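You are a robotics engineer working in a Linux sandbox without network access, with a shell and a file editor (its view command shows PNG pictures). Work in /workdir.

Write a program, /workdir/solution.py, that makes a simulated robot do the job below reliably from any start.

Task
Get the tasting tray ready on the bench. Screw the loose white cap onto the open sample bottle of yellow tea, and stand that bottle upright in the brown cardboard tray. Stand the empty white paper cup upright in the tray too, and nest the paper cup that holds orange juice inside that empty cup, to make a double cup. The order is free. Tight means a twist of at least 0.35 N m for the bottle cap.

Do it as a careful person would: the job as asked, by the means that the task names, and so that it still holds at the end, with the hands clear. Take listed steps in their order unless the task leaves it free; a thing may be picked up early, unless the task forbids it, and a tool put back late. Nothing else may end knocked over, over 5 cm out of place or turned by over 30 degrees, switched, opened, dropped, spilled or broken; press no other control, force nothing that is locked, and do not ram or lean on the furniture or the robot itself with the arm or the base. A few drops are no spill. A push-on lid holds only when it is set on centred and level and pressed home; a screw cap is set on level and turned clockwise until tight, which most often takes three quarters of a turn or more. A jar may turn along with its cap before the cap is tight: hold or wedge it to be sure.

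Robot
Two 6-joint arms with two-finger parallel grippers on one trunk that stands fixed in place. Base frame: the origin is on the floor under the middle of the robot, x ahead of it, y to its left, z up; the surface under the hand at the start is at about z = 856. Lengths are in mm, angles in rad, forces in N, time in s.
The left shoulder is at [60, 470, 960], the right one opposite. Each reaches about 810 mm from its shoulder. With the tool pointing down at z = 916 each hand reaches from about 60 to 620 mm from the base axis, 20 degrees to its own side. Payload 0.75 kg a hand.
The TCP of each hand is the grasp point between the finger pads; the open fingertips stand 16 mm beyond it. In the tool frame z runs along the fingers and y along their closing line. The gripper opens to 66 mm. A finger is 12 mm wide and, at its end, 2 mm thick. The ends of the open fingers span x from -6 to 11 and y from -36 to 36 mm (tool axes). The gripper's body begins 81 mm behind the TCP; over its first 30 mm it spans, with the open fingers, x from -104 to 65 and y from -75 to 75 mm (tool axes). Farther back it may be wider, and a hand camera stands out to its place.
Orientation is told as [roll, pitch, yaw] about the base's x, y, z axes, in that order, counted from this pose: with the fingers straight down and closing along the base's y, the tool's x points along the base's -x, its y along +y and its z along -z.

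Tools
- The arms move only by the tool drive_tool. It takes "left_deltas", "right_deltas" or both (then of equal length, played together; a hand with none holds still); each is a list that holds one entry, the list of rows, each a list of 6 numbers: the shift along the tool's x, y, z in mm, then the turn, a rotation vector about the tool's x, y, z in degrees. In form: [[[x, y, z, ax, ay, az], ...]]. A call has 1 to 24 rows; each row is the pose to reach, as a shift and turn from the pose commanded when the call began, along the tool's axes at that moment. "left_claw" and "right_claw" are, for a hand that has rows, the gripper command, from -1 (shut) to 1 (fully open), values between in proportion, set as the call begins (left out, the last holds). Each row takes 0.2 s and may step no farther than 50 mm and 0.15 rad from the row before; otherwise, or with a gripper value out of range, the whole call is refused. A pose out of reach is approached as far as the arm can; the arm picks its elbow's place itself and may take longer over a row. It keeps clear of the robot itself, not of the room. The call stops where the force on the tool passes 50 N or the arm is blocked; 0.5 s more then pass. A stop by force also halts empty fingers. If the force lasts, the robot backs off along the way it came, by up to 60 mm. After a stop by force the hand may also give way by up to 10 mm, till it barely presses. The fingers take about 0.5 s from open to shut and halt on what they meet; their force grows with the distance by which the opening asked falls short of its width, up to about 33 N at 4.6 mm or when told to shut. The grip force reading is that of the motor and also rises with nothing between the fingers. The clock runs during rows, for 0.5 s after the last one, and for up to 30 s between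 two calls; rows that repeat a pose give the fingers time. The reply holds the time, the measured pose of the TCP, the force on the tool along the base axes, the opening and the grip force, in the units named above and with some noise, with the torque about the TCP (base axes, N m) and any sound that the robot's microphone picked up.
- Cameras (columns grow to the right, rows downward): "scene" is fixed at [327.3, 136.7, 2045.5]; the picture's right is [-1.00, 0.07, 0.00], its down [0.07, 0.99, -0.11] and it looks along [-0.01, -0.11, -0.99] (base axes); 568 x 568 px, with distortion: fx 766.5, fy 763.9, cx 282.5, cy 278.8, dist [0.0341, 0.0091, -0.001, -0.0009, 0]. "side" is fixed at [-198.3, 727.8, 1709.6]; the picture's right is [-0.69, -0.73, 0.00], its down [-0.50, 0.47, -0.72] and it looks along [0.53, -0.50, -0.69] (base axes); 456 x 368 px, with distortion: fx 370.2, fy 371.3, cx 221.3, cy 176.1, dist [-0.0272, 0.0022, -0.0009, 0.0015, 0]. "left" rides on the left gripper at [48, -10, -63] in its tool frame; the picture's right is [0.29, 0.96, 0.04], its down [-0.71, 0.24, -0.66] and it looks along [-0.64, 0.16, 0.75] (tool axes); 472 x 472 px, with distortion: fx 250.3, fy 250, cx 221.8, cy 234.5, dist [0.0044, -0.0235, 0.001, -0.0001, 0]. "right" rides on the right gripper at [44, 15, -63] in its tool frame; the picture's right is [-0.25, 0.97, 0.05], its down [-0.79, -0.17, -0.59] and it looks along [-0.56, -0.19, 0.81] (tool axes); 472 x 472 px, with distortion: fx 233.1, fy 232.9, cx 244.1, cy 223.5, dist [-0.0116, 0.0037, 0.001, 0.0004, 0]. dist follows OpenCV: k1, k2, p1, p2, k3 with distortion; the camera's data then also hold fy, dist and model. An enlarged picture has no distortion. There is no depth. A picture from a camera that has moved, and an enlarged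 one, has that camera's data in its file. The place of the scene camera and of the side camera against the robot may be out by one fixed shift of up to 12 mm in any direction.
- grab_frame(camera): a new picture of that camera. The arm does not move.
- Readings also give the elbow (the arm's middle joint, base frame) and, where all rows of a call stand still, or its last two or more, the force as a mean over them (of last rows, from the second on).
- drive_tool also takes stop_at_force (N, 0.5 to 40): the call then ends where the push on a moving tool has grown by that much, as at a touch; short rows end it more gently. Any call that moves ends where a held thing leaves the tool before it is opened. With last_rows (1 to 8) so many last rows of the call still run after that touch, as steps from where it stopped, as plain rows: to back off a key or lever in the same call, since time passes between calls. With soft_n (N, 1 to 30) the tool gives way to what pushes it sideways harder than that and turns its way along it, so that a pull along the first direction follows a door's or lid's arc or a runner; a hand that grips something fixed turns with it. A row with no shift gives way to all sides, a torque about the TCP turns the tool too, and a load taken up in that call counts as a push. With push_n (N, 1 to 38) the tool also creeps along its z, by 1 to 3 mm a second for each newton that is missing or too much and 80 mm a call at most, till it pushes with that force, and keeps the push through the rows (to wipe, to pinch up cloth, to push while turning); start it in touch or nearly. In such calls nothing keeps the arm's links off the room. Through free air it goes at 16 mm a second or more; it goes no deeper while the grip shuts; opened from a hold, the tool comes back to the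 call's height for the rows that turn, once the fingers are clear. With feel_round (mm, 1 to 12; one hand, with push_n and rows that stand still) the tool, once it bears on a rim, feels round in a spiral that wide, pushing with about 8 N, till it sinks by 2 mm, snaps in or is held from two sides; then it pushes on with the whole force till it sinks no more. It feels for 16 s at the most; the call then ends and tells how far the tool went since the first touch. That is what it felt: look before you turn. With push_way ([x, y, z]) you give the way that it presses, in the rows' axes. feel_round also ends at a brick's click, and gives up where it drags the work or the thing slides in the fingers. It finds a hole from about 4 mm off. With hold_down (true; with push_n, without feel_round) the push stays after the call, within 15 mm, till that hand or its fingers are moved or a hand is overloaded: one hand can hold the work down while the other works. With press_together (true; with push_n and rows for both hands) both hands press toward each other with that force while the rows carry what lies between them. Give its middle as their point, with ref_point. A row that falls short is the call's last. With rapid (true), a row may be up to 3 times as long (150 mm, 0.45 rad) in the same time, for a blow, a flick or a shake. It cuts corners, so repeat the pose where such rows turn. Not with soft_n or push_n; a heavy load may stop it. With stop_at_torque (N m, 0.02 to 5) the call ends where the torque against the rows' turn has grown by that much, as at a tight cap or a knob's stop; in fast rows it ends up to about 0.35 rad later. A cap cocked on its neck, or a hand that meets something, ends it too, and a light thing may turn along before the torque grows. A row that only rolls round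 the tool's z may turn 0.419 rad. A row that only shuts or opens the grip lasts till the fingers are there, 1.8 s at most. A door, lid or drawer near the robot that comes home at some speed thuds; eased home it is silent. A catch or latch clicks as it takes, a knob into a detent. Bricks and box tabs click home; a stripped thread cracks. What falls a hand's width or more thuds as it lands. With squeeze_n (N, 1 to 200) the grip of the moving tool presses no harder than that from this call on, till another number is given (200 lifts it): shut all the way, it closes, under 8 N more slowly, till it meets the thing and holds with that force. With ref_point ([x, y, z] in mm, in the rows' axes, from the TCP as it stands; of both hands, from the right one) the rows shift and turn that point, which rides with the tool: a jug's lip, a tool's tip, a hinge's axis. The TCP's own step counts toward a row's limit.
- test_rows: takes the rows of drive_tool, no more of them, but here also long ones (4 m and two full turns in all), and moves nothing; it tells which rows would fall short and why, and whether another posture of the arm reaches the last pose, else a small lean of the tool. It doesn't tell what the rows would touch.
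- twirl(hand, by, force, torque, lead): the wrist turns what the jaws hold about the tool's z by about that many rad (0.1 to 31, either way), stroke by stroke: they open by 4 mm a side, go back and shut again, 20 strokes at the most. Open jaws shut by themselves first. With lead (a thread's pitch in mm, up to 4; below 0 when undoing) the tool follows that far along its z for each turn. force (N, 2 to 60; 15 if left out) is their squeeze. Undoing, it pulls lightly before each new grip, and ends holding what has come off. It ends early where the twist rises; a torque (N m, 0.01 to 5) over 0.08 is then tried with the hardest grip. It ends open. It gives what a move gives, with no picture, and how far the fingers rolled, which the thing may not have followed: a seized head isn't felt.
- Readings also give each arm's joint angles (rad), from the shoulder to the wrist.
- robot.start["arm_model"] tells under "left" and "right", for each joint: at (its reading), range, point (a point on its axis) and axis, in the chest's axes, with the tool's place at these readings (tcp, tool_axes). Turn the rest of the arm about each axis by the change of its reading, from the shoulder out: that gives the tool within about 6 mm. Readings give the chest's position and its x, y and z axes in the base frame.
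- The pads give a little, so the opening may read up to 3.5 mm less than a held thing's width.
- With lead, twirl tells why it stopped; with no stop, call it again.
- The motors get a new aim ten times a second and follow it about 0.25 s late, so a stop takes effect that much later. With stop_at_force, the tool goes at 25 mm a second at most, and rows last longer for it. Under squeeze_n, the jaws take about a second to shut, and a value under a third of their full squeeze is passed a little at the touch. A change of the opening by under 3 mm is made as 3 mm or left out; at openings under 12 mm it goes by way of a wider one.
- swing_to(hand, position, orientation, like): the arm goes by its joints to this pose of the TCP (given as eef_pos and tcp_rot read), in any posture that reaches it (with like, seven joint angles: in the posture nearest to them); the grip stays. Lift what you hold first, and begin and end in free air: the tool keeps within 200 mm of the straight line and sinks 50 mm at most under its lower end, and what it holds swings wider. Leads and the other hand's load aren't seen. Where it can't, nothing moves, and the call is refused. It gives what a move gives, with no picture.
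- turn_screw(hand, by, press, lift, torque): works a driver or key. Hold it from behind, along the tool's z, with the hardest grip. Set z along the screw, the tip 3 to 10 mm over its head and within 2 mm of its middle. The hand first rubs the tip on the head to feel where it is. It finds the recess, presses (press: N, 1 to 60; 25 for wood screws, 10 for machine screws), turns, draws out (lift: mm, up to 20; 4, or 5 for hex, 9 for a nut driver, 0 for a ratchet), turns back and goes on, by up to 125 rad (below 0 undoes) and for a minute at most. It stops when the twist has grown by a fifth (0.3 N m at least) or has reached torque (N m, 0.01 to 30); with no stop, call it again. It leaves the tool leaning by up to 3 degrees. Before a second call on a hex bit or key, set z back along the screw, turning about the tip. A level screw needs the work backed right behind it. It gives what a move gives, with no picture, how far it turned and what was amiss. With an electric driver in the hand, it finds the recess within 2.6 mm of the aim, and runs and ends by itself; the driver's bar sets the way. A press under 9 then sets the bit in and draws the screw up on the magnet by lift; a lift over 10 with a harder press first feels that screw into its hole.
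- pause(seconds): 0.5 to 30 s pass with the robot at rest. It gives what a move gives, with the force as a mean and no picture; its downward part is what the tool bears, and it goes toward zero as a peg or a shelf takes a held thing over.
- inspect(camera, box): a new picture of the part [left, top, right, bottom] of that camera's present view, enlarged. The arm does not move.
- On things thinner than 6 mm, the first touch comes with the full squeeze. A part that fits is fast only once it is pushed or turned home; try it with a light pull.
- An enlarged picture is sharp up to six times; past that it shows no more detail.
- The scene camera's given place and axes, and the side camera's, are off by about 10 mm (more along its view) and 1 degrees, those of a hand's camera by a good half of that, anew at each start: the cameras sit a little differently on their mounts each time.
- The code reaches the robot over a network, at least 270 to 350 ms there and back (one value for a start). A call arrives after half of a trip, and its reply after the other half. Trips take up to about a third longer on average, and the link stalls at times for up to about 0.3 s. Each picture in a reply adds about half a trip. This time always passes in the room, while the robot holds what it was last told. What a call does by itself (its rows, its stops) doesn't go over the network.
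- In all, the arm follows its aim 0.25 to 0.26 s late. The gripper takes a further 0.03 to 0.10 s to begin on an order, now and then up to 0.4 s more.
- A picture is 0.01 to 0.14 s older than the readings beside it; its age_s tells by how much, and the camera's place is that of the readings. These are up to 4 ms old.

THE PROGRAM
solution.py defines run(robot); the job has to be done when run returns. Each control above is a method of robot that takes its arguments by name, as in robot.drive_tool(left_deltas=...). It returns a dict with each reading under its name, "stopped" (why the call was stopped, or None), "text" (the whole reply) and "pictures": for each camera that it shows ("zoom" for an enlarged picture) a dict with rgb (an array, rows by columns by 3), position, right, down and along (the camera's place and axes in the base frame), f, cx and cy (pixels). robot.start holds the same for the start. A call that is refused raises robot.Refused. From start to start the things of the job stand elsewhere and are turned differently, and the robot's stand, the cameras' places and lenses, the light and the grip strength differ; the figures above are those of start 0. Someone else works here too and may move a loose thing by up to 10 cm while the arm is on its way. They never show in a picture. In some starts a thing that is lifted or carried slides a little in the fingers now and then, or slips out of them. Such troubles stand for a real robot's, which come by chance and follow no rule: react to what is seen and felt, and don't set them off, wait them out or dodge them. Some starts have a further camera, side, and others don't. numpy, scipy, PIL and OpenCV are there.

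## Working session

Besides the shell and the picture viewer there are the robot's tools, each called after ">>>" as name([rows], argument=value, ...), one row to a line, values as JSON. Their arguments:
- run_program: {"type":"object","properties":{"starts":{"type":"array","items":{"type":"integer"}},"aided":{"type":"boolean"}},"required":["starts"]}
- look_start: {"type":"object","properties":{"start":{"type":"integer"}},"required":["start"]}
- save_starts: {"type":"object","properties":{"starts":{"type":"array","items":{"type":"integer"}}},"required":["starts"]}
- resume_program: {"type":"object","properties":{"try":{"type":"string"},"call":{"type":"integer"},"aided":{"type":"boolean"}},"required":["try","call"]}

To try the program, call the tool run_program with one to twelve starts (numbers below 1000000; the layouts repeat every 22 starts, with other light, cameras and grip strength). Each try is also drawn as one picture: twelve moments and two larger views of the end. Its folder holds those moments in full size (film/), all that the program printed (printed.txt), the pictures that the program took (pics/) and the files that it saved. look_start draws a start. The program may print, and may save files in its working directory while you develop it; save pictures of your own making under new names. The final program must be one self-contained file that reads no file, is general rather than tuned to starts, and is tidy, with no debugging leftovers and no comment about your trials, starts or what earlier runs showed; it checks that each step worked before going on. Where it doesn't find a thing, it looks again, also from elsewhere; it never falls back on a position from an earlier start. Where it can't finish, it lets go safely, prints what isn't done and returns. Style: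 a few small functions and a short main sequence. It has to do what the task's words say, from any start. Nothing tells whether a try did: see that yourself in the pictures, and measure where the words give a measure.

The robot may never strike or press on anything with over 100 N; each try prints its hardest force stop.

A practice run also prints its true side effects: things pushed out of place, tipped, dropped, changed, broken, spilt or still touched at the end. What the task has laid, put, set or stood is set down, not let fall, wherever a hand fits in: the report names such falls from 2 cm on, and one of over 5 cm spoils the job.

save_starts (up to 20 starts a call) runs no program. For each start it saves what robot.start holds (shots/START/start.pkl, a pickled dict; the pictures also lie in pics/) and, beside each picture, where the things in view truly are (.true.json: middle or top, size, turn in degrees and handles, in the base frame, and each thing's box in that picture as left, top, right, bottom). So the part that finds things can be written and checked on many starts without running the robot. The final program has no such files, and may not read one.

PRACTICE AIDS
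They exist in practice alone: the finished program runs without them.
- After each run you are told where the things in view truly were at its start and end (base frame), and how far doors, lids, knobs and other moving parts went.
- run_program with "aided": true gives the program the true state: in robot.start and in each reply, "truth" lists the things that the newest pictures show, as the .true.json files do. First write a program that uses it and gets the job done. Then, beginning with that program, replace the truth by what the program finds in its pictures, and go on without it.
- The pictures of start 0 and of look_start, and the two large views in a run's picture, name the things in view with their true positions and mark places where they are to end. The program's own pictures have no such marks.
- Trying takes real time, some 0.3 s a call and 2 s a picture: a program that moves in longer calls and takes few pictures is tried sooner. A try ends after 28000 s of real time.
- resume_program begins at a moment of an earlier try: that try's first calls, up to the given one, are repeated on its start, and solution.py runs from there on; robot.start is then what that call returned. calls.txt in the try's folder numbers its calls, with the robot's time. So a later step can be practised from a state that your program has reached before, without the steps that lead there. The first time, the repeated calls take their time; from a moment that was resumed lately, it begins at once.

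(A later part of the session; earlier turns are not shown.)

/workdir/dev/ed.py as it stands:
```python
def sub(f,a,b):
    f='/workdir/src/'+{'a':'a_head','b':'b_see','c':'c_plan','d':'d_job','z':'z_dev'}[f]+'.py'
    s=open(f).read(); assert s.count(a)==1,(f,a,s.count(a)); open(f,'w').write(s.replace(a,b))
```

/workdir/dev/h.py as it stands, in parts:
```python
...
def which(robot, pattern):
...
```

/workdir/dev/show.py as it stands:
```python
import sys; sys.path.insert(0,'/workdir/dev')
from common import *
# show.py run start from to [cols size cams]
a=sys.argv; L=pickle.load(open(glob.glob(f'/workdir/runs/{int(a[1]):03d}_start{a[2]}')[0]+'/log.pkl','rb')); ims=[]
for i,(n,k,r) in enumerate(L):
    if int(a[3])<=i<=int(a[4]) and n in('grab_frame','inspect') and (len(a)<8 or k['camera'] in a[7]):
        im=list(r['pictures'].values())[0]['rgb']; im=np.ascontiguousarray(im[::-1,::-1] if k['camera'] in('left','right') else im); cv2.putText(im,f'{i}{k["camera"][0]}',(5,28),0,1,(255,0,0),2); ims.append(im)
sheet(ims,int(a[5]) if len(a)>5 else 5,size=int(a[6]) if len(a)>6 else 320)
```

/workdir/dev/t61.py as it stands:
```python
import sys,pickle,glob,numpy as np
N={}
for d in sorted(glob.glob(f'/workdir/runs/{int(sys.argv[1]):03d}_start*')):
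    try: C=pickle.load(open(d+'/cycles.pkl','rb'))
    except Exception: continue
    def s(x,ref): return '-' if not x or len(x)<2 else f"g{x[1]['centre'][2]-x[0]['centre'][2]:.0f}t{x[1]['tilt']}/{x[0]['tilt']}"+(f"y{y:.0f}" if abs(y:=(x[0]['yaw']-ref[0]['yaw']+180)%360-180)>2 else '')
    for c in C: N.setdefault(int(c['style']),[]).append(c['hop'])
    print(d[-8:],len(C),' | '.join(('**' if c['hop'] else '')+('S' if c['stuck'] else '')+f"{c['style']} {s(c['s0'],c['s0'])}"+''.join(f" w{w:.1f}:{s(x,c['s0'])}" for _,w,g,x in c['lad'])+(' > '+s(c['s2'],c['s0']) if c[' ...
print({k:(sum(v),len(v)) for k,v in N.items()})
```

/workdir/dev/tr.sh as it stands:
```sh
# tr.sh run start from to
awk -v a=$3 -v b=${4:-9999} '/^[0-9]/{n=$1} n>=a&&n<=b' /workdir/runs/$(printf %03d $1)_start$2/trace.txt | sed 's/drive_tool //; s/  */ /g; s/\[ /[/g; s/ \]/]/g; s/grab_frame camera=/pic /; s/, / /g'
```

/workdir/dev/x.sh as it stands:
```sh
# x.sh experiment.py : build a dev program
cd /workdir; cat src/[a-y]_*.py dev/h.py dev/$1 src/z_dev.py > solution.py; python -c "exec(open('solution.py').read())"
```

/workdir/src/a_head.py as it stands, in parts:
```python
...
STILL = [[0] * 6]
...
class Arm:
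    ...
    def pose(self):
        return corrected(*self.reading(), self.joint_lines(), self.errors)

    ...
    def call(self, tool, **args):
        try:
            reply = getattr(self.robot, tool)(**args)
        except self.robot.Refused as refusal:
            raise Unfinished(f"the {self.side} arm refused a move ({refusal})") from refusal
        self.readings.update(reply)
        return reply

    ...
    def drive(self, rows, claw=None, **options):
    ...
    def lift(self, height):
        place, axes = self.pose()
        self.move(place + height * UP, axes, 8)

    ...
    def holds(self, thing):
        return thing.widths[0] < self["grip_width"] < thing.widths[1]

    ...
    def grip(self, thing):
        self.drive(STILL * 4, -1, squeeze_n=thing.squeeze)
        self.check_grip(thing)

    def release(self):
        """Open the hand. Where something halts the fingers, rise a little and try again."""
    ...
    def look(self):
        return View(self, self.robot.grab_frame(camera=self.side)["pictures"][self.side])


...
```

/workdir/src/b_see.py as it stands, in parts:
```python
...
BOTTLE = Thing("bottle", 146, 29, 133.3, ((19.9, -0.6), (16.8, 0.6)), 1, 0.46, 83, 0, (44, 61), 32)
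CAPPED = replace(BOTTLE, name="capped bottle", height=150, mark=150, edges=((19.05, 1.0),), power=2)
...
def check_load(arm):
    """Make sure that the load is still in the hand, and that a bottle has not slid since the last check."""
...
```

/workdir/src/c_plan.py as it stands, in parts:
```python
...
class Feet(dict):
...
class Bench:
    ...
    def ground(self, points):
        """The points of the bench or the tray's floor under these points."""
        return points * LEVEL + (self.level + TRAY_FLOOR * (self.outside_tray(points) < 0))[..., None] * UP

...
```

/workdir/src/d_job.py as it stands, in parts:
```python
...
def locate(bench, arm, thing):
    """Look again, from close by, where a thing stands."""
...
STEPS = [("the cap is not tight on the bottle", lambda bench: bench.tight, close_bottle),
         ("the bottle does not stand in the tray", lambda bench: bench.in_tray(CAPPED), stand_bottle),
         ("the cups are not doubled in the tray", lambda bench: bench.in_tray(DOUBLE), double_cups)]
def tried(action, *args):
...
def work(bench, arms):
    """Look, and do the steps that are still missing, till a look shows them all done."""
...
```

>>> run_program(starts=[38,41,87,103,129,130,141,127], aided=true)

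```text
start 38: the program ran to its end; ended at 1360 s after 523 calls; force stops 0; side effects: none; picture: runs/061_start38/film.png
truly, at the start (base frame, mm): tea sample bottle middle [481.0, 246.0, 940.0], turned 25.0 degrees; delivery tray top [524.0, 44.0, 871.0], turned 3.0 degrees; paper tasting cup middle [431.0, -138.0, 900.0], turned 176.0 degrees; paper tasting cup middle [404.0, -234.0, 900.0], turned -23.0 degrees; bottle cap middle [391.0, 232.0, 875.0], turned -34.0 degrees; cardboard delivery tray middle [524.0, 44.0, 895.0], turned 3.0 degrees; stationery drawer middle [435.0, 144.0, 740.0], slid to 0.0 (shut 0.0, open 330.0); spares drawer middle [481.0, -247.0, 740.0], slid to 0.0 (shut 0.0, open 330.0)
truly, at the end (base frame, mm): tea sample bottle middle [481.0, 246.0, 940.0], turned 25.0 degrees; delivery tray top [524.0, 44.0, 871.0], turned 4.0 degrees; paper tasting cup middle [463.0, 24.0, 904.0], turned -158.0 degrees; paper tasting cup middle [462.0, 24.0, 927.0], turned 1.0 degrees; cardboard delivery tray middle [524.0, 44.0, 895.0], turned 4.0 degrees; bottle cap middle [391.0, 232.0, 875.0], turned -34.0 degrees; delivery card middle [660.0, -136.0, 867.0], turned -88.0 degrees; stationery drawer middle [435.0, 144.0, 740.0], slid to 0.0 (shut 0.0, open 330.0); kitchen scale tare button middle [808.0, -36.0, 886.0], slid to -0.0 (shut 0.0, open 2.0); spares drawer middle [481.0, -247.0, 740.0], slid to 0.0 (shut 0.0, open 330.0); tag drawer middle [390.0, 535.0, 740.0], slid to 0.0 (shut 0.0, open 330.0); sponge middle [669.0, -350.0, 883.0]
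truly, parts that move: stationery drawer slides from 0 (shut) to 330 (open) mm: 0 at the start, 0 to 0 on the way, 0 at the end; spares drawer slides from 0 (shut) to 330 (open) mm: 0 at the start, 0 to 0 on the way, 0 at the end; tag drawer slides from 0 (shut) to 330 (open) mm: 0 at the start, 0 to 0 on the way, 0 at the end; kitchen scale tare button slides from 0 (shut) to 2 (open) mm: -0 at the start, -0 to -0 on the way, -0 at the end; power button slides from 0 (shut) to 3 (open) mm: -0 at the start, -0 to -0 on the way, -0 at the end
14 cycles 0 hops

start 41: the program ran to its end; ended at 550 s after 227 calls; force stops 1, the hardest at 139 N; side effects: cup tipped; cup tipped; spilled 47 ml or g; delivery tray was pushed out of place; delivery tray is still touched; tea sample/cap is still touched; picture: runs/061_start41/film.png
truly, at the start (base frame, mm): tea sample bottle middle [498.0, 171.0, 942.0], turned -78.0 degrees; delivery tray top [448.0, -122.0, 873.0], turned -13.0 degrees; paper tasting cup middle [416.0, -241.0, 902.0], turned -99.0 degrees; paper tasting cup middle [327.0, -366.0, 902.0], turned 50.0 degrees; cardboard delivery tray middle [448.0, -122.0, 898.0], turned -13.0 degrees; bottle cap middle [414.0, 34.0, 877.0], turned -82.0 degrees; bottle cap middle [720.0, 589.0, 1066.0], turned -81.0 degrees; bottle cap middle [690.0, 492.0, 1061.0], turned -106.0 degrees; peach tea bottle middle [720.0, 589.0, 970.0], turned -81.0 degrees; orange juice bottle middle [690.0, 492.0, 967.0], turned -106.0 degrees; delivery card middle [605.0, -301.0, 869.0], turned -77.0 degrees; stationery drawer middle [411.0, 8.0, 742.0], slid to 0.0 (shut 0.0, open 330.0); spares drawer middle [371.0, -383.0, 742.0], slid to 0.0 (shut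 0.0, open 330.0); bottle cap middle [719.0, 388.0, 1066.0], turned -96.0 degrees
truly, at the end (base frame, mm): tea sample bottle middle [498.0, 171.0, 942.0], turned -78.0 degrees; delivery tray top [206.0, 238.0, 857.0], turned 144.0 degrees; paper tasting cup middle [124.0, 233.0, 869.0], turned 58.0 degrees; paper tasting cup middle [145.0, 220.0, 875.0], turned -121.0 degrees; cardboard delivery tray middle [202.0, 239.0, 882.0], turned 144.0 degrees; bottle cap middle [91.0, 348.0, 841.0], turned 162.0 degrees; stationery drawer middle [411.0, 8.0, 742.0], slid to 0.0 (shut 0.0, open 330.0); tag drawer middle [451.0, 399.0, 742.0], slid to 0.0 (shut 0.0, open 330.0)
truly, parts that move: stationery drawer slides from 0 (shut) to 330 (open) mm: 0 at the start, 0 to 0 on the way, 0 at the end; spares drawer slides from 0 (shut) to 330 (open) mm: 0 at the start, 0 to 0 on the way, 0 at the end; tag drawer slides from 0 (shut) to 330 (open) mm: 0 at the start, 0 to 0 on the way, 0 at the end; kitchen scale tare button slides from 0 (shut) to 2 (open) mm: -0 at the start, -0 to -0 on the way, -0 at the end; power button slides from 0 (shut) to 3 (open) mm: -0 at the start, -0 to -0 on the way, -0 at the end; print button slides from 0 (shut) to 3 (open) mm: -0 at the start, -0 to -0 on the way, -0 at the end
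the right hand could not reach its goal
4 cycles 0 hops

start 87: the program ran to its end; ended at 1206 s after 494 calls; force stops 0; side effects: none; picture: runs/061_start87/film.png
truly, at the start (base frame, mm): tea sample bottle middle [535.0, 302.0, 930.0], turned 136.0 degrees; delivery tray top [455.0, 90.0, 861.0], turned -1.0 degrees; paper tasting cup middle [379.0, -209.0, 890.0], turned 162.0 degrees; paper tasting cup middle [469.0, -111.0, 890.0], turned -98.0 degrees; bottle cap middle [587.0, 699.0, 1049.0], turned -98.0 degrees; bottle cap middle [603.0, 800.0, 1054.0], turned -73.0 degrees; cardboard delivery tray middle [455.0, 90.0, 884.0], turned -1.0 degrees; orange juice bottle middle [587.0, 699.0, 956.0], turned -98.0 degrees; peach tea bottle middle [603.0, 800.0, 958.0], turned -73.0 degrees; bottle cap middle [631.0, 601.0, 1054.0], turned -88.0 degrees; oolong tea bottle middle [631.0, 601.0, 958.0], turned -88.0 degrees; delivery card middle [614.0, -73.0, 857.0], turned -78.0 degrees; tag drawer middle [364.0, 573.0, 731.0], slid to 0.0 (shut 0.0, open 330.0); spares drawer middle [398.0, -213.0, 731.0], slid to 0.0 (shut 0.0, open 330.0); bottle cap middle [338.0, 297.0, 865.0], turned -48.0 degrees; kitchen scale tare button middle [652.0, 30.0, 876.0], slid to -0.0 (shut 0.0, open 2.0)
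truly, at the end (base frame, mm): tea sample bottle middle [535.0, 302.0, 930.0], turned 136.0 degrees; delivery tray top [459.0, 82.0, 861.0], turned 0.0 degrees; paper tasting cup middle [418.0, 57.0, 894.0], turned 172.0 degrees; paper tasting cup middle [418.0, 56.0, 918.0], turned -88.0 degrees; cardboard delivery tray middle [459.0, 82.0, 884.0], turned 0.0 degrees; kitchen scale tare button middle [652.0, 30.0, 876.0], slid to -0.0 (shut 0.0, open 2.0); delivery card middle [614.0, -73.0, 857.0], turned -78.0 degrees; bottle cap middle [338.0, 297.0, 865.0], turned -48.0 degrees; stationery drawer middle [381.0, 180.0, 731.0], slid to 0.0 (shut 0.0, open 330.0); kitchen scale middle [752.0, 7.0, 866.0], turned -136.0 degrees; spares drawer middle [398.0, -213.0, 731.0], slid to 0.0 (shut 0.0, open 330.0); bottle cap middle [829.0, 160.0, 998.0], turned -72.0 degrees; empty tea bottle middle [829.0, 160.0, 930.0], turned -72.0 degrees; bottle cap middle [631.0, 601.0, 1054.0], turned -88.0 degrees
truly, parts that move: tag drawer slides from 0 (shut) to 330 (open) mm: 0 at the start, 0 to 0 on the way, 0 at the end; spares drawer slides from 0 (shut) to 330 (open) mm: 0 at the start, 0 to 0 on the way, 0 at the end; kitchen scale tare button slides from 0 (shut) to 2 (open) mm: -0 at the start, -0 to -0 on the way, -0 at the end; stationery drawer slides from 0 (shut) to 330 (open) mm: 0 at the start, 0 to 0 on the way, 0 at the end; print button slides from 0 (shut) to 3 (open) mm: -0 at the start, -0 to -0 on the way, -0 at the end; power button slides from 0 (shut) to 3 (open) mm: -0 at the start, -0 to -0 on the way, -0 at the end; sticker roll lid turns from 0 (shut) to 105 (open) degrees: -0 at the start, -0 to -0 on the way, -0 at the end
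14 cycles 0 hops

start 103: the program ran to its end; ended at 1458 s after 614 calls; force stops 0; side effects: none; picture: runs/061_start103/film.png
truly, at the start (base frame, mm): tea sample bottle middle [457.0, 242.0, 931.0], turned 174.0 degrees; delivery tray top [468.0, -20.0, 862.0], turned 10.0 degrees; paper tasting cup middle [356.0, -231.0, 891.0], turned 95.0 degrees; paper tasting cup middle [459.0, -155.0, 891.0], turned -9.0 degrees; cardboard delivery tray middle [468.0, -20.0, 885.0], turned 10.0 degrees; bottle cap middle [573.0, 620.0, 1050.0], turned -96.0 degrees; bottle cap middle [586.0, 722.0, 1055.0], turned -71.0 degrees; bottle cap middle [345.0, 177.0, 866.0], turned -130.0 degrees; orange juice bottle middle [573.0, 620.0, 957.0], turned -96.0 degrees; peach tea bottle middle [586.0, 722.0, 959.0], turned -71.0 degrees; bottle cap middle [621.0, 524.0, 1055.0], turned -86.0 degrees; delivery card middle [613.0, -188.0, 858.0], turned -81.0 degrees; oolong tea bottle middle [621.0, 524.0, 959.0], turned -86.0 degrees; stationery drawer middle [383.0, 95.0, 732.0], slid to 0.0 (shut 0.0, open 330.0); spares drawer middle [411.0, -297.0, 732.0], slid to 0.0 (shut 0.0, open 330.0)
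truly, at the end (base frame, mm): tea sample bottle middle [457.0, 242.0, 931.0], turned 174.0 degrees; delivery tray top [469.0, -20.0, 862.0], turned 10.0 degrees; paper tasting cup middle [532.0, -19.0, 895.0], turned 172.0 degrees; paper tasting cup middle [532.0, -19.0, 919.0], turned -4.0 degrees; cardboard delivery tray middle [469.0, -20.0, 885.0], turned 10.0 degrees; delivery card middle [613.0, -188.0, 858.0], turned -81.0 degrees; kitchen scale tare button middle [723.0, -60.0, 877.0], slid to -0.0 (shut 0.0, open 2.0); bottle cap middle [345.0, 177.0, 866.0], turned -130.0 degrees; kitchen scale middle [825.0, -64.0, 867.0], turned -125.0 degrees; stationery drawer middle [383.0, 95.0, 732.0], slid to 0.0 (shut 0.0, open 330.0); bottle cap middle [826.0, 188.0, 999.0], turned -84.0 degrees; bottle cap middle [877.0, 95.0, 999.0], turned -83.0 degrees; power button middle [842.0, -229.0, 1009.0], slid to -0.0 (shut 0.0, open 3.0); green tea bottle middle [826.0, 188.0, 931.0], turned -84.0 degrees; sponge middle [634.0, -362.0, 874.0]; empty tea bottle middle [877.0, 95.0, 931.0], turned -83.0 degrees
truly, parts that move: stationery drawer slides from 0 (shut) to 330 (open) mm: 0 at the start, 0 to 0 on the way, 0 at the end; spares drawer slides from 0 (shut) to 330 (open) mm: 0 at the start, 0 to 0 on the way, 0 at the end; tag drawer slides from 0 (shut) to 330 (open) mm: 0 at the start, 0 to 0 on the way, 0 at the end; kitchen scale tare button slides from 0 (shut) to 2 (open) mm: -0 at the start, -0 to -0 on the way, -0 at the end; power button slides from 0 (shut) to 3 (open) mm: -0 at the start, -0 to -0 on the way, -0 at the end; print button slides from 0 (shut) to 3 (open) mm: -0 at the start, -0 to -0 on the way, -0 at the end
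setback: the empty cup is not where it was expected
14 cycles 0 hops

start 129: the program ran to its end; ended at 1325 s after 516 calls; force stops 0; side effects: something was spilt; picture: runs/061_start129/film.png
truly, at the start (base frame, mm): tea sample bottle middle [498.0, 171.0, 942.0], turned -78.0 degrees; delivery tray top [448.0, -122.0, 873.0], turned -13.0 degrees; paper tasting cup middle [416.0, -241.0, 902.0], turned -99.0 degrees; paper tasting cup middle [327.0, -366.0, 902.0], turned 50.0 degrees; bottle cap middle [690.0, 492.0, 1061.0], turned -106.0 degrees; cardboard delivery tray middle [448.0, -122.0, 898.0], turned -13.0 degrees; bottle cap middle [719.0, 388.0, 1066.0], turned -96.0 degrees; orange juice bottle middle [690.0, 492.0, 967.0], turned -106.0 degrees; bottle cap middle [720.0, 589.0, 1066.0], turned -81.0 degrees; oolong tea bottle middle [719.0, 388.0, 970.0], turned -96.0 degrees; delivery card middle [605.0, -301.0, 869.0], turned -77.0 degrees; peach tea bottle middle [720.0, 589.0, 970.0], turned -81.0 degrees; tag drawer middle [451.0, 399.0, 742.0], slid to 0.0 (shut 0.0, open 330.0); bottle cap middle [414.0, 34.0, 877.0], turned -82.0 degrees; spares drawer middle [371.0, -383.0, 742.0], slid to 0.0 (shut 0.0, open 330.0); sponge middle [564.0, -518.0, 885.0]
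truly, at the end (base frame, mm): tea sample bottle middle [498.0, 171.0, 942.0], turned -78.0 degrees; delivery tray top [450.0, -147.0, 873.0], turned -18.0 degrees; paper tasting cup middle [462.0, -195.0, 906.0], turned -128.0 degrees; paper tasting cup middle [462.0, -195.0, 928.0], turned 50.0 degrees; cardboard delivery tray middle [450.0, -147.0, 898.0], turned -18.0 degrees; delivery card middle [605.0, -301.0, 869.0], turned -77.0 degrees; bottle cap middle [414.0, 34.0, 877.0], turned -82.0 degrees; kitchen scale tare button middle [733.0, -223.0, 887.0], slid to -0.0 (shut 0.0, open 2.0); stationery drawer middle [411.0, 8.0, 742.0], slid to 0.0 (shut 0.0, open 330.0); spares drawer middle [371.0, -383.0, 742.0], slid to 0.0 (shut 0.0, open 330.0); sponge middle [564.0, -518.0, 885.0]; kitchen scale middle [835.0, -228.0, 877.0], turned -125.0 degrees; power button middle [807.0, -392.0, 1020.0], slid to -0.0 (shut 0.0, open 3.0); print button middle [801.0, -448.0, 1020.0], slid to -0.0 (shut 0.0, open 3.0); tag drawer middle [451.0, 399.0, 742.0], slid to 0.0 (shut 0.0, open 330.0)
truly, parts that move: tag drawer slides from 0 (shut) to 330 (open) mm: 0 at the start, 0 to 0 on the way, 0 at the end; spares drawer slides from 0 (shut) to 330 (open) mm: 0 at the start, 0 to 0 on the way, 0 at the end; kitchen scale tare button slides from 0 (shut) to 2 (open) mm: -0 at the start, -0 to -0 on the way, -0 at the end; stationery drawer slides from 0 (shut) to 330 (open) mm: 0 at the start, 0 to 0 on the way, 0 at the end; power button slides from 0 (shut) to 3 (open) mm: -0 at the start, -0 to -0 on the way, -0 at the end; print button slides from 0 (shut) to 3 (open) mm: -0 at the start, -0 to -0 on the way, -0 at the end; sticker roll lid turns from 0 (shut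) to 105 (open) degrees: -0 at the start, -0 to -0 on the way, -0 at the end
14 cycles 1 hops

start 130: the program ran to its end; ended at 1204 s after 484 calls; force stops 0; side effects: none; picture: runs/061_start130/film.png
truly, at the start (base frame, mm): tea sample bottle middle [436.0, 256.0, 929.0], turned 17.0 degrees; delivery tray top [457.0, -11.0, 859.0], turned 8.0 degrees; paper tasting cup middle [370.0, -219.0, 889.0], turned 131.0 degrees; paper tasting cup middle [455.0, -163.0, 889.0], turned -12.0 degrees; bottle cap middle [302.0, 186.0, 864.0], turned -43.0 degrees; cardboard delivery tray middle [457.0, -11.0, 883.0], turned 8.0 degrees; stationery drawer middle [377.0, 92.0, 729.0], slid to 0.0 (shut 0.0, open 330.0); delivery card middle [578.0, -165.0, 856.0], turned -48.0 degrees
truly, at the end (base frame, mm): tea sample bottle middle [436.0, 256.0, 929.0], turned 17.0 degrees; delivery tray top [440.0, -9.0, 859.0], turned 5.0 degrees; paper tasting cup middle [372.0, -44.0, 893.0], turned 151.0 degrees; paper tasting cup middle [372.0, -44.0, 917.0], turned 0.0 degrees; cardboard delivery tray middle [440.0, -9.0, 883.0], turned 5.0 degrees; bottle cap middle [302.0, 186.0, 864.0], turned -43.0 degrees; delivery card middle [578.0, -165.0, 856.0], turned -48.0 degrees; stationery drawer middle [377.0, 92.0, 729.0], slid to 0.0 (shut 0.0, open 330.0); kitchen scale tare button middle [688.0, -144.0, 874.0], slid to -0.0 (shut 0.0, open 2.0); spares drawer middle [414.0, -300.0, 729.0], slid to 0.0 (shut 0.0, open 330.0); bottle cap middle [606.0, 525.0, 1053.0], turned -85.0 degrees; bottle cap middle [556.0, 621.0, 1048.0], turned -95.0 degrees; tag drawer middle [340.0, 483.0, 729.0], slid to 0.0 (shut 0.0, open 330.0);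 oolong tea bottle middle [606.0, 525.0, 957.0], turned -85.0 degrees; kitchen scale middle [777.0, -95.0, 864.0], turned -94.0 degrees; orange juice bottle middle [556.0, 621.0, 954.0], turned -95.0 degrees
truly, parts that move: stationery drawer slides from 0 (shut) to 330 (open) mm: 0 at the start, 0 to 0 on the way, 0 at the end; spares drawer slides from 0 (shut) to 330 (open) mm: 0 at the start, 0 to 0 on the way, 0 at the end; tag drawer slides from 0 (shut) to 330 (open) mm: 0 at the start, 0 to 0 on the way, 0 at the end; kitchen scale tare button slides from 0 (shut) to 2 (open) mm: -0 at the start, -0 to -0 on the way, -0 at the end; power button slides from 0 (shut) to 3 (open) mm: -0 at the start, -0 to -0 on the way, -0 at the end; print button slides from 0 (shut) to 3 (open) mm: -0 at the start, -0 to -0 on the way, -0 at the end
14 cycles 0 hops

start 141: the program ran to its end; ended at 1123 s after 470 calls; force stops 0; side effects: none; picture: runs/061_start141/film.png
truly, at the start (base frame, mm): tea sample bottle middle [421.0, 242.0, 923.0], turned 73.0 degrees; delivery tray top [488.0, -48.0, 854.0], turned 5.0 degrees; paper tasting cup middle [465.0, -242.0, 883.0], turned 71.0 degrees; paper tasting cup middle [365.0, -272.0, 883.0], turned 148.0 degrees; bottle cap middle [347.0, 79.0, 858.0], turned -148.0 degrees; cardboard delivery tray middle [488.0, -48.0, 878.0], turned 5.0 degrees; delivery card middle [590.0, -222.0, 850.0], turned -85.0 degrees; stationery drawer middle [410.0, 62.0, 724.0], slid to 0.0 (shut 0.0, open 330.0); spares drawer middle [403.0, -331.0, 724.0], slid to 0.0 (shut 0.0, open 330.0)
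truly, at the end (base frame, mm): tea sample bottle middle [421.0, 242.0, 923.0], turned 73.0 degrees; delivery tray top [488.0, -48.0, 854.0], turned 5.0 degrees; paper tasting cup middle [525.0, -59.0, 887.0], turned 83.0 degrees; paper tasting cup middle [525.0, -59.0, 912.0], turned 165.0 degrees; cardboard delivery tray middle [488.0, -48.0, 878.0], turned 5.0 degrees; delivery card middle [590.0, -222.0, 850.0], turned -85.0 degrees; kitchen scale tare button middle [697.0, -204.0, 869.0], slid to -0.0 (shut 0.0, open 2.0); bottle cap middle [347.0, 79.0, 858.0], turned -148.0 degrees; kitchen scale middle [774.0, -136.0, 859.0], turned -81.0 degrees; stationery drawer middle [410.0, 62.0, 724.0], slid to 0.0 (shut 0.0, open 330.0); bottle cap middle [903.0, 22.0, 992.0], turned -153.0 degrees; empty tea bottle middle [903.0, 22.0, 923.0], turned -153.0 degrees; spares drawer middle [403.0, -331.0, 724.0], slid to 0.0 (shut 0.0, open 330.0); bottle cap middle [825.0, 265.0, 992.0], turned 21.0 degrees; tag drawer middle [417.0, 455.0, 724.0], slid to 0.0 (shut 0.0, open 330.0); green tea bottle middle [825.0, 265.0, 923.0], turned 21.0 degrees
truly, parts that move: stationery drawer slides from 0 (shut) to 330 (open) mm: 0 at the start, 0 to 0 on the way, 0 at the end; spares drawer slides from 0 (shut) to 330 (open) mm: 0 at the start, 0 to 0 on the way, 0 at the end; tag drawer slides from 0 (shut) to 330 (open) mm: 0 at the start, 0 to 0 on the way, 0 at the end; kitchen scale tare button slides from 0 (shut) to 2 (open) mm: -0 at the start, -0 to -0 on the way, -0 at the end; power button slides from 0 (shut) to 3 (open) mm: -0 at the start, -0 to -0 on the way, -0 at the end; print button slides from 0 (shut) to 3 (open) mm: -0 at the start, -0 to -0 on the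 way, -0 at the end; sticker roll lid turns from 0 (shut) to 105 (open) degrees: -0 at the start, -0 to -0 on the way, -0 at the end
14 cycles 0 hops

start 127: the program ran to its end; ended at 1277 s after 527 calls; force stops 0; side effects: none; picture: runs/061_start127/film.png
truly, at the start (base frame, mm): tea sample bottle middle [433.0, 310.0, 941.0], turned -131.0 degrees; delivery tray top [461.0, 19.0, 872.0], turned -13.0 degrees; paper tasting cup middle [373.0, -110.0, 901.0], turned -35.0 degrees; paper tasting cup middle [421.0, -179.0, 901.0], turned -118.0 degrees; bottle cap middle [334.0, 266.0, 876.0], turned -48.0 degrees; cardboard delivery tray middle [461.0, 19.0, 897.0], turned -13.0 degrees; stationery drawer middle [407.0, 158.0, 741.0], slid to 0.0 (shut 0.0, open 330.0); delivery card middle [571.0, -163.0, 868.0], turned -78.0 degrees; spares drawer middle [391.0, -235.0, 741.0], slid to 0.0 (shut 0.0, open 330.0)
truly, at the end (base frame, mm): tea sample bottle middle [433.0, 310.0, 941.0], turned -131.0 degrees; delivery tray top [461.0, 19.0, 872.0], turned -13.0 degrees; paper tasting cup middle [481.0, -21.0, 905.0], turned 22.0 degrees; paper tasting cup middle [481.0, -21.0, 928.0], turned -109.0 degrees; cardboard delivery tray middle [461.0, 19.0, 897.0], turned -13.0 degrees; delivery card middle [571.0, -163.0, 868.0], turned -78.0 degrees; bottle cap middle [334.0, 266.0, 876.0], turned -48.0 degrees; kitchen scale tare button middle [734.0, -75.0, 887.0], slid to -0.0 (shut 0.0, open 2.0); stationery drawer middle [407.0, 158.0, 741.0], slid to 0.0 (shut 0.0, open 330.0); spares drawer middle [391.0, -235.0, 741.0], slid to 0.0 (shut 0.0, open 330.0); kitchen scale middle [832.0, -47.0, 877.0], turned -107.0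 degrees; sponge middle [530.0, -404.0, 884.0]; bottle cap middle [876.0, 184.0, 1009.0], turned -89.0 degrees
truly, parts that move: stationery drawer slides from 0 (shut) to 330 (open) mm: 0 at the start, 0 to 0 on the way, 0 at the end; spares drawer slides from 0 (shut) to 330 (open) mm: 0 at the start, 0 to 0 on the way, 0 at the end; tag drawer slides from 0 (shut) to 330 (open) mm: 0 at the start, 0 to 0 on the way, 0 at the end; print button slides from 0 (shut) to 3 (open) mm: -0 at the start, -0 to -0 on the way, -0 at the end; kitchen scale tare button slides from 0 (shut) to 2 (open) mm: -0 at the start, -0 to -0 on the way, -0 at the end; sticker roll lid turns from 0 (shut) to 105 (open) degrees: -0 at the start, -0 to -0 on the way, -0 at the end; power button slides from 0 (shut) to 3 (open) mm: -0 at the start, -0 to -0 on the way, -0 at the end
14 cycles 0 hops
```

```bash
cd /workdir; python dev/t61.py 61 0
```

```text
start103 14 
start127 14 
start129 14 **1 g23t2/0 w64.5:g25t1/1 > g25t11/12y-30
start130 14 
start141 14 
_start38 14 
_start41 4 
_start87 14 
{1: (np.int64(1), 40), 4: (0, 33), 7: (0, 29)}
```

```bash
cd /workdir; sh dev/tr.sh 61 41 216 227 | cut -c1-330; grep -n "plan " runs/061_start41/trace.txt
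```

```text
216 522.8 right 6x[14. 3.1 37.4 -0.4 0.4 -1.1] -> [444.5 -169.0 987.2] F[12.3 8.8 4.9] Tz0.01 w63.7 g0.0
 # move err [0.2 0.2 4.9] q [0.1 1.1 -0.]
 # nudge err [0.2 0.2 0.] q [0.1 1.1 -0.]
217 524.5 right 4x[8. -1.9 31.4 -0. 2.1 1.] -> [444.8 -167.5 966.5] F[2.4 2.3 7.2] Tz0.04 w63.7 g0.1
 # move err [0.3 2. -1.9] q [0.1 1.1 -0.]
218 525.8 right 2x[-2.5 -2.9 -4.6 0. -0. -0.1] -> [444.1 -169.6 965.9] F[-15.4 -10.4 -4.0] Tz-0.06 w63.7 g0.1
 # nudge err [-0.3 -0.3 -0.7] q [0.1 1.1 -0.]
219 527.0 right 2x[4.1 1.3 9.3 0.3 -0.2 0.2] -> [445.5 -169.0 961.7] F[4.5 1.2 6.0] Tz0.06 w63.7 g0.0
 # move err [0.9 0.6 1.4] q [0.1 1.1 -0.]
220 528.3 right 2x[1.4 0. 1.1 -0. 0.2 0.] -> [444.8 -169.7 959.7] F[3.9 2.4 6.3] Tz0.06 w63.7 g0.2
 # nudge err [0.2 -0.1 -0.6] q [0.1 1.1 -0.]
221 531.0 squeeze_n=5.5 right 4x[0. 0. 0. 0. 0. 0.] right_claw=-1.0 -> [445.5 -169.2 961.8] F[-0.2 -0.2 -0.2] Tz-0.02 w55.2 g0.1 !! stops so far: 1 the hardest at 139 N !! stopped in row 1 (right hand): the force on the tool passed its limit at 139 N (the readings are from after the stop); the commanded pose is now the measured 
222 532.4 right 3x[-12.9 1.5 -39.8 0.1 -2.4 -0.2] -> [445.6 -169.1 985.5] F[-1.8 -1.0 -9.6] Tz-0.05 w55.2 g0.1 !! stops so far: 1 the hardest at 139 N
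 # move err [0.4 -0.2 3.7] q [0.1 1.1 -0.]
223 pic right
 T cup [124 233 870] yaw 59.0 tilt 75 foot 830.0
 T cup [144 220 875] yaw -121.0 tilt 75 foot 836.0
 T tray [202 239 882] yaw 144.0 tilt 9 foot 833.0
 T cap [91 348 841] yaw 162.0 tilt 180 foot 833.0
224 538.7 right 24x[9.2 144.3 13.1 -0.6 1. 0.2] -> [355.7 -60.1 994.9] F[-9.0 -16.0 -6.4] Tz0.06 w55.2 g0.0 !! stops so far: 1 the hardest at 139 N
225 544.4 right 24x[8.4 142.6 14.1 -0.5 1.8 0.2] -> [266.0 53.2 985.3] F[-7.3 -24.6 -7.6] Tz0.06 w55.2 g0.0 !! stops so far: 1 the hardest at 139 N
226 548.1 right 24x[7.7 140.4 14.5 -0.3 2.5 -0.1] -> [214.5 117.7 979.5] F[-4.3 -20.3 -3.6] Tz0.07 w55.2 g0.0 !! right hand out of reach approached as far as the arm can: row 14 (row 14: the arm is stretched; short by 5.0 mm and 0.0 rad) !! stops so far: 1 the hardest at 139 N
227 549.6 right 24x[5.9 140.2 13.5 -0.2 2.8 -1.6] -> [213.3 119.1 980.1] F[-3.3 -12.3 -0.7] Tz0.02 w55.2 g0.0 !! right hand out of reach approached as far as the arm can: row 3 (row 3: the arm is stretched; short by 4.0 mm and 0.0 rad) !! stops so far: 1 the hardest at 139 N
51:   # plan empty cup [(np.float64(0.7), 15)]
113:   # plan juice cup [(np.float64(0.0), 15)]
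```

```bash
cd /workdir/dev; python - <<'E'
from ed import sub
sub('d','''    for width in np.arange(arm["grip_width"] + 3.3, 66, 3.3):
        arm.call("pause", seconds=8)
        arm.drive(STILL, width / 33 - 1)''','''    claw = arm["grip_width"] / 33 - 1
    for wider in np.linspace(claw, 1, int((1 - claw) / 0.095) + 1)[1:]:
        arm.call("pause", seconds=8)
        arm.drive(STILL, wider)''')
E
cd ..; cat dev/rp.py; python dev/show.py 58 125 183 215 6 260 left,right
```

```text
import sys,time; sys.path.insert(0,'/workdir/dev')
from common import *
np.set_printoptions(suppress=True,precision=1,linewidth=200)
def note(*a): pass
for _f in sorted(glob.glob('/workdir/src/[a-y]_*.py')): exec(compile(open(_f).read(),_f,'exec'))
class Fake:
    def __init__(s,L): s.start=L[0][2]
def truth(run):
    st=int(run.rstrip('/').split('start')[1])%22; T={}
    for s in (st,st+22):
        for f in glob.glob(f'/workdir/shots/{s}/pics/*scene.true.json'): T={**things(json.load(open(f))),**T}
    if 'cap' not in T: T['cap']=dict(centre=[269,252,871],foot_top_z=[862,879])
    return T
def replay(run,fresh=False):
    L=pickle.load(open(run+'/log.pkl','rb')); rd=dict(L[0][2]); arms=[Arm(Fake(L),s,rd) for s in('left','right')]; V=[]
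    for i,(n,k,r) in enumerate(L):
        if 'left_eef_pos' in r: rd.update(r)
        if n in('grab_frame','inspect') and k['camera'] in('left','right'):
            v=View(arms[k['camera']=='right'],list(r['pictures'].values())[0]); v.n=i; v.rd=dict(rd); v.truth=r.get('truth'); V.append(v)
    n=2*len(SURVEY)
    if fresh or not os.path.exists(run+'/err.npy'):
        t=time.time(); k=calibrate(arms,V[:n]); print(run,'matches',k,'%.1fs'%(time.time()-t)); np.save(run+'/err.npy',[a.errors for a in arms])
    for a,e in zip(arms,np.load(run+'/err.npy')): a.errors=e
    for v in V: v.correct(v.arm.errors)
    return L,arms,V
def runs(*ns): return [f for n in ns for f in sorted(glob.glob(f'/workdir/runs/{n:03d}_*'),key=lambda s:int(s.split('start')[1]))]
```

View /workdir/dev/v.png

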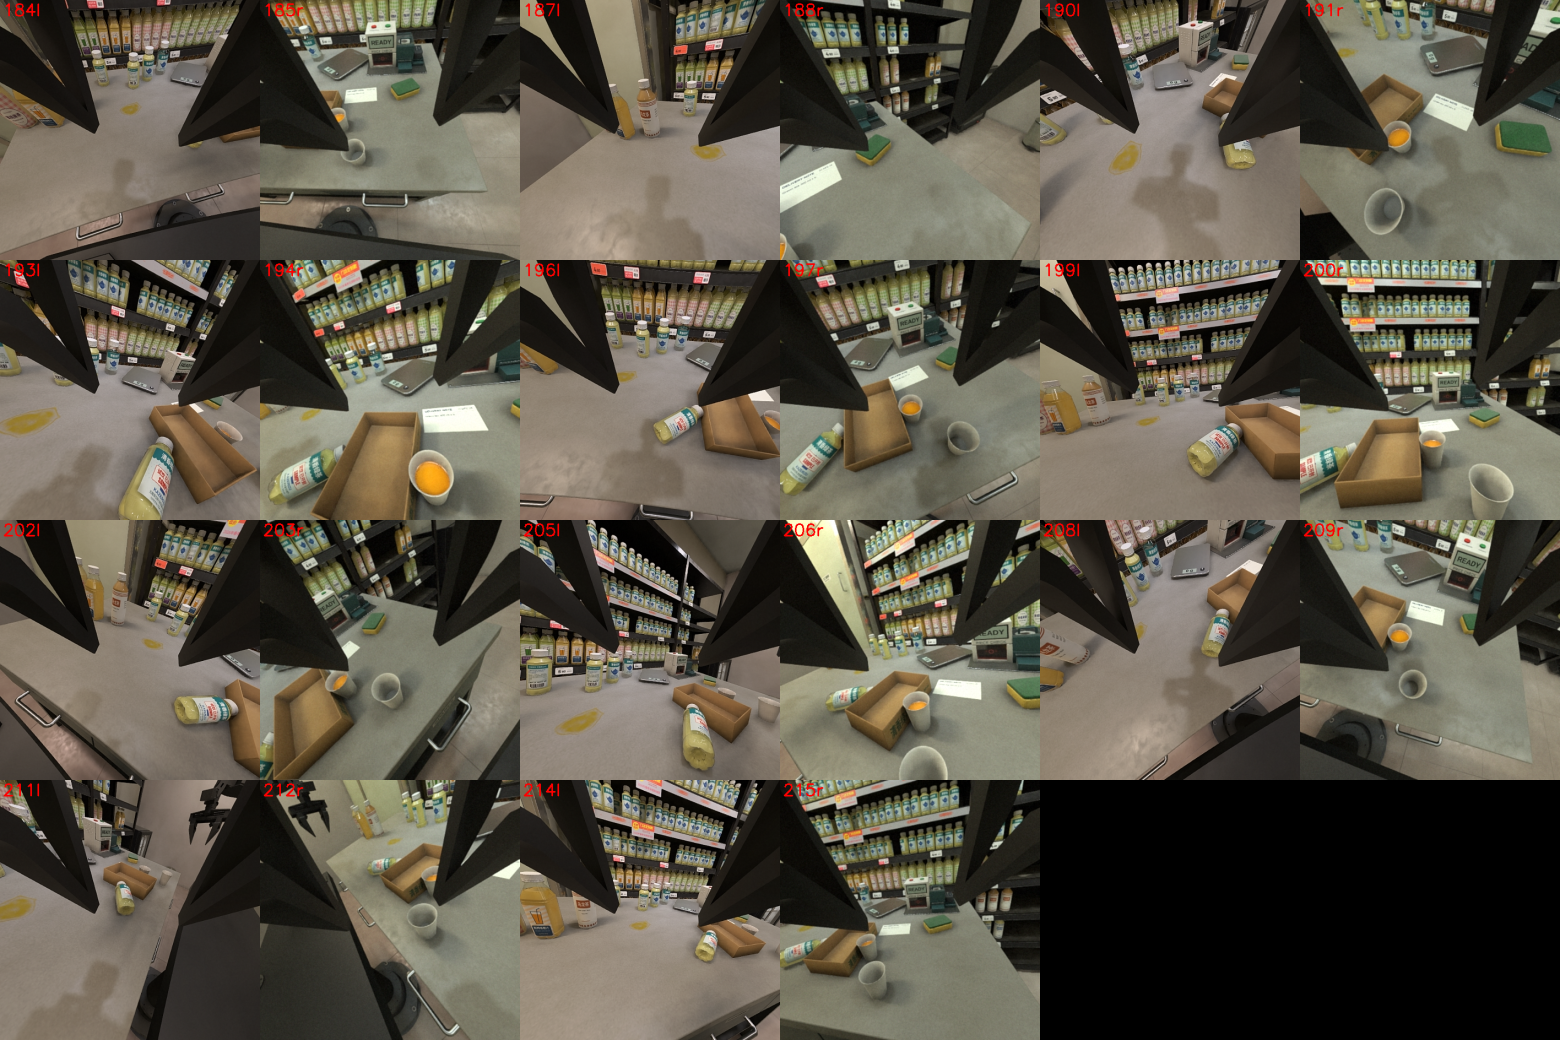

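```bash
cd /workdir; cat > dev/e26.py <<'E'
def run(robot):
    (left,right),bench=which(robot,'058_start125')
    axes=left.pose()[1]
    left.grip(CAPPED)
    left.drive(STILL*2,(left['grip_width']-7)/33-1)
    left.load=CAPPED; check_load(left)
    try:
        left.lift(30); check_load(left); left.lift(65); check_load(left)
        left.call('pause',seconds=3)
    except Unfinished as e: print(e)
    for _ in range(4): left.look()
E
sh dev/x.sh e26.py; grep -n "^17[0-3]" runs/058_start125/calls.txt | cut -c1-120
```

```text
170:170 275.6 s drive_tool
171:171 276.8 s drive_tool
172:172 277.1 s grab_frame
173:173 279.1 s drive_tool
```

>>> resume_program(try="058_start125", call=171, aided=true)

```text
start 125: the program ran to its end; ended at 289 s after 11 calls; force stops 0; side effects: tea sample was dropped, not set down; tea sample bottle was let fall 5 cm into its place; picture: runs/062_start125/film.png
truly, at the start (base frame, mm): tea sample bottle middle [457.0, 242.0, 931.0], turned 174.0 degrees; delivery tray top [468.0, -20.0, 862.0], turned 10.0 degrees; paper tasting cup middle [356.0, -231.0, 891.0], turned 95.0 degrees; paper tasting cup middle [459.0, -155.0, 891.0], turned -9.0 degrees; bottle cap middle [586.0, 722.0, 1055.0], turned -71.0 degrees; bottle cap middle [573.0, 620.0, 1050.0], turned -96.0 degrees; peach tea bottle middle [586.0, 722.0, 959.0], turned -71.0 degrees; cardboard delivery tray middle [468.0, -20.0, 885.0], turned 10.0 degrees; orange juice bottle middle [573.0, 620.0, 957.0], turned -96.0 degrees; bottle cap middle [345.0, 177.0, 866.0], turned -130.0 degrees; delivery card middle [613.0, -188.0, 858.0], turned -81.0 degrees; stationery drawer middle [383.0, 95.0, 732.0], slid to 0.0 (shut 0.0, open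 330.0); tag drawer middle [354.0, 488.0, 732.0], slid to 0.0 (shut 0.0, open 330.0)
truly, at the end (base frame, mm): tea sample bottle middle [404.0, 197.0, 931.0], turned 158.0 degrees; delivery tray top [468.0, -20.0, 862.0], turned 10.0 degrees; paper tasting cup middle [356.0, -231.0, 891.0], turned 95.0 degrees; paper tasting cup middle [459.0, -155.0, 891.0], turned -9.0 degrees; bottle cap middle [404.0, 197.0, 999.0], turned -71.0 degrees; cardboard delivery tray middle [468.0, -20.0, 885.0], turned 10.0 degrees; stationery drawer middle [383.0, 95.0, 732.0], slid to 0.0 (shut 0.0, open 330.0); bottle cap middle [771.0, 272.0, 999.0], turned 73.0 degrees; spares drawer middle [411.0, -297.0, 732.0], slid to 0.0 (shut 0.0, open 330.0); green tea bottle middle [771.0, 272.0, 931.0], turned 73.0 degrees; sponge middle [634.0, -362.0, 874.0]; tag drawer middle [354.0, 488.0, 732.0], slid to 0.0 (shut 0.0, open 330.0); bottle cap middle [826.0, 188.0, 999.0], turned -84.0 degrees; delivery card middle [613.0, -188.0, 858.0], turned -81.0 degrees; kitchen scale tare button middle [723.0, -60.0, 877.0], slid to -0.0 (shut 0.0, open 2.0); green tea bottle middle [826.0, 188.0, 931.0], turned -84.0 degrees
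truly, parts that move: stationery drawer slides from 0 (shut) to 330 (open) mm: 0 at the start, 0 to 0 on the way, 0 at the end; tag drawer slides from 0 (shut) to 330 (open) mm: 0 at the start, 0 to 0 on the way, 0 at the end; spares drawer slides from 0 (shut) to 330 (open) mm: 0 at the start, 0 to 0 on the way, 0 at the end; kitchen scale tare button slides from 0 (shut) to 2 (open) mm: -0 at the start, -0 to -0 on the way, -0 at the end; power button slides from 0 (shut) to 3 (open) mm: -0 at the start, -0 to -0 on the way, -0 at the end; print button slides from 0 (shut) to 3 (open) mm: -0 at the start, -0 to -0 on the way, -0 at the end
the left hand was held up (stopped in row 9 (left hand): the held thing left the tool; the commanded pose is now the measured one)
```

```bash
cd /workdir; sh dev/tr.sh 62 125 0 | cut -c1-190
```

```text
1 278.4 pause seconds=0.5
2 280.2 squeeze_n=32 left 4x[0. 0. 0. 0. 0. 0.] left_claw=-1.0 -> [396.1 192.8 934.1] F[-7.8 5.6 1.2] Tz0.01 w53.4 g32.7
3 281.4 left 2x[0. 0. 0. 0. 0. 0.] left_claw=0.41 -> [396.1 192.8 934.1] F[-7.6 5.8 0.4] Tz0.03 w53.4 g32.3
4 pic left
 T bottle [393 190 931] yaw 158.0 tilt 0 foot 858.0
 T cup [356 -231 891] yaw 95.0 tilt 0 foot 858.0
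 T cup [459 -155 891] yaw -9.0 tilt 0 foot 858.0
 T cap [393 190 999] yaw -71.0 tilt 0 foot 991.0
 T tray [468 -20 885] yaw 10.0 tilt 0 foot 858.0
5 283.5 left 4x[-22.5 1.4 -31.9 0. -1.1 0.1] -> [397.4 191.8 955.1] F[0.3 -0.8 -13.6] Tz-0.02 w53.4 g32.2
 # move err [1. -1.6 -9.2] q [-0. 0.6 -0.]
6 pic left
 T bottle [394 189 952] yaw 158.0 tilt 2 foot 878.0
 T cap [396 188 1021] yaw -71.0 tilt 2 foot 1011.0
 # alike 0.97
7 287.1 left 9x[-32.6 2.5 -56.2 0. 0. 0.] -> [397.1 193.4 1026.0] F[1.0 0.1 -0.3] Tz-0.04 w46.4 g0.1 !! stopped in row 9 (left hand): the held thing left the tool; the commanded pose is now 
8 pic left
 T bottle [404 197 931] yaw 158.0 tilt 0 foot 858.0
 T cap [404 197 999] yaw -71.0 tilt 0 foot 991.0
9 pic left
10 pic left
11 pic left
```

```bash
cd /workdir
cat runs/05[148]_*/trace.txt | grep -E "^[0-9]+ .* right .* w(4[0-9]|3[5-9]|5[0-3])\.[0-9] g[0-2]\." | wc -l;  cat runs/05[148]_*/trace.txt | grep -oE "^[0-9]+ .* right .* w(4[0-9]|3[5-9]|5[0-3])\.[0-9] g[0-2]\.[0-9]" | grep -oE "g[0-9.]+$" | sort | uniq -c | head -8
cd dev; python - <<'E'
from ed import sub
sub('a','''        return thing.widths[0] < self["grip_width"] < thing.widths[1]
''','''        return thing.widths[0] < self["grip_width"] < thing.widths[1] and self["grip_force"] > 0.15 * thing.squeeze
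''')
sub('c','''Feet(), False
''','''Feet(), False
        self.fallen = set()  # what has slipped out of a hand, and has to be set down properly yet
''')
sub('c','''return thing in self.feet and self.outside_tray''','''return thing in set(self.feet) - self.fallen and self.outside_tray''')
sub('d','''    arm.grip(thing)
    if thing not in''','''    arm.grip(thing)
    if thing in (BOTTLE, CAPPED):  # fingers that could snap shut would knock over a bottle that slips out
        arm.drive(STILL, (arm["grip_width"] - 6.5) / 33 - 1)
    if thing not in''')
sub('d','''    bench.feet[thing] = foot
    locate(bench, arm, thing)
''','''    bench.feet[thing] = foot
    bench.fallen.discard(thing)
    locate(bench, arm, thing)
''')
sub('d','''        if not (arm.load and arm.holds(arm.load)):
            arm.release()
''','''        if arm.load and not arm.holds(arm.load):
            bench.fallen.add(arm.load)
            bench.feet[arm.load], arm.load = bench.ground(arm.pose()[0]), None
        if not arm.load:
            arm.release()
''')
E
cat > e26.py <<'E'
def run(robot):
    arms,bench=which(robot,'0[45][18]_start*'); bench.tight=CAPPED in bench.feet
    tried(stand_bottle if bench.tight else close_bottle,bench,*arms); tried(clear_hands,bench,arms)
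    del STEPS[2]
    work(bench,arms)
E
sh x.sh e26.py; cd ..; python dev/sum.py 41 101 102 | cut -c1-700
```

```text
341
      1 g1.3
      1 g1.8
      2 g1.9
      2 g2.0
      1 g2.1
      7 g2.2
     10 g2.3
     13 g2.4
041_start101 |0 look_around |33 pick empty cup |53 lower |61 pick juice cup v0.5@80 |81 lower |96 pick bottle !!111:stopped in row 9 (left hand): the held thing left the tool; the commanded pose is now the measured one **111 the left hand was held up (stopped in row 9 (left hand): the held thing left the tool; the commanded pose is now the measured one)** |116 look_around bottle^90@118 TRAY[463, 88, 893]-16.0@118 **149 the bottle was not found** |151 look_around **184 the bottle was not found** |188 look_around **221 its cap is not tight** |227 look_around **260 its cap is not tight** |266 look_around **299 its cap is not tight** |305 look_around
041_start102 |0 look_around |33 pick empty cup |52 lower |59 pick juice cup |77 lower |92 pick bottle |111 lower |118 pick cap |140 steady bottle |152 seat_cap felt [2.1, -1.4, -7.2] cap^20@169 |169 screw_down stop8 t0.29 t0.42 t0.45 t0.56 |194 leave_bottle |199 pick capped bottle !!215:heard: thud !!215:stopped in row 8 (left hand): the held thing left the tool; the commanded pose is now the measured one **215 the left hand was held up (stopped in row 8 (left hand): the held thing left the tool; the commanded pose is now the measured one)** |220 look_around bottle^90@222 cap^90@225 **253 the capped bottle was not found** |255 look_around **288 the capped bottle was not found** |294 look_aro
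```

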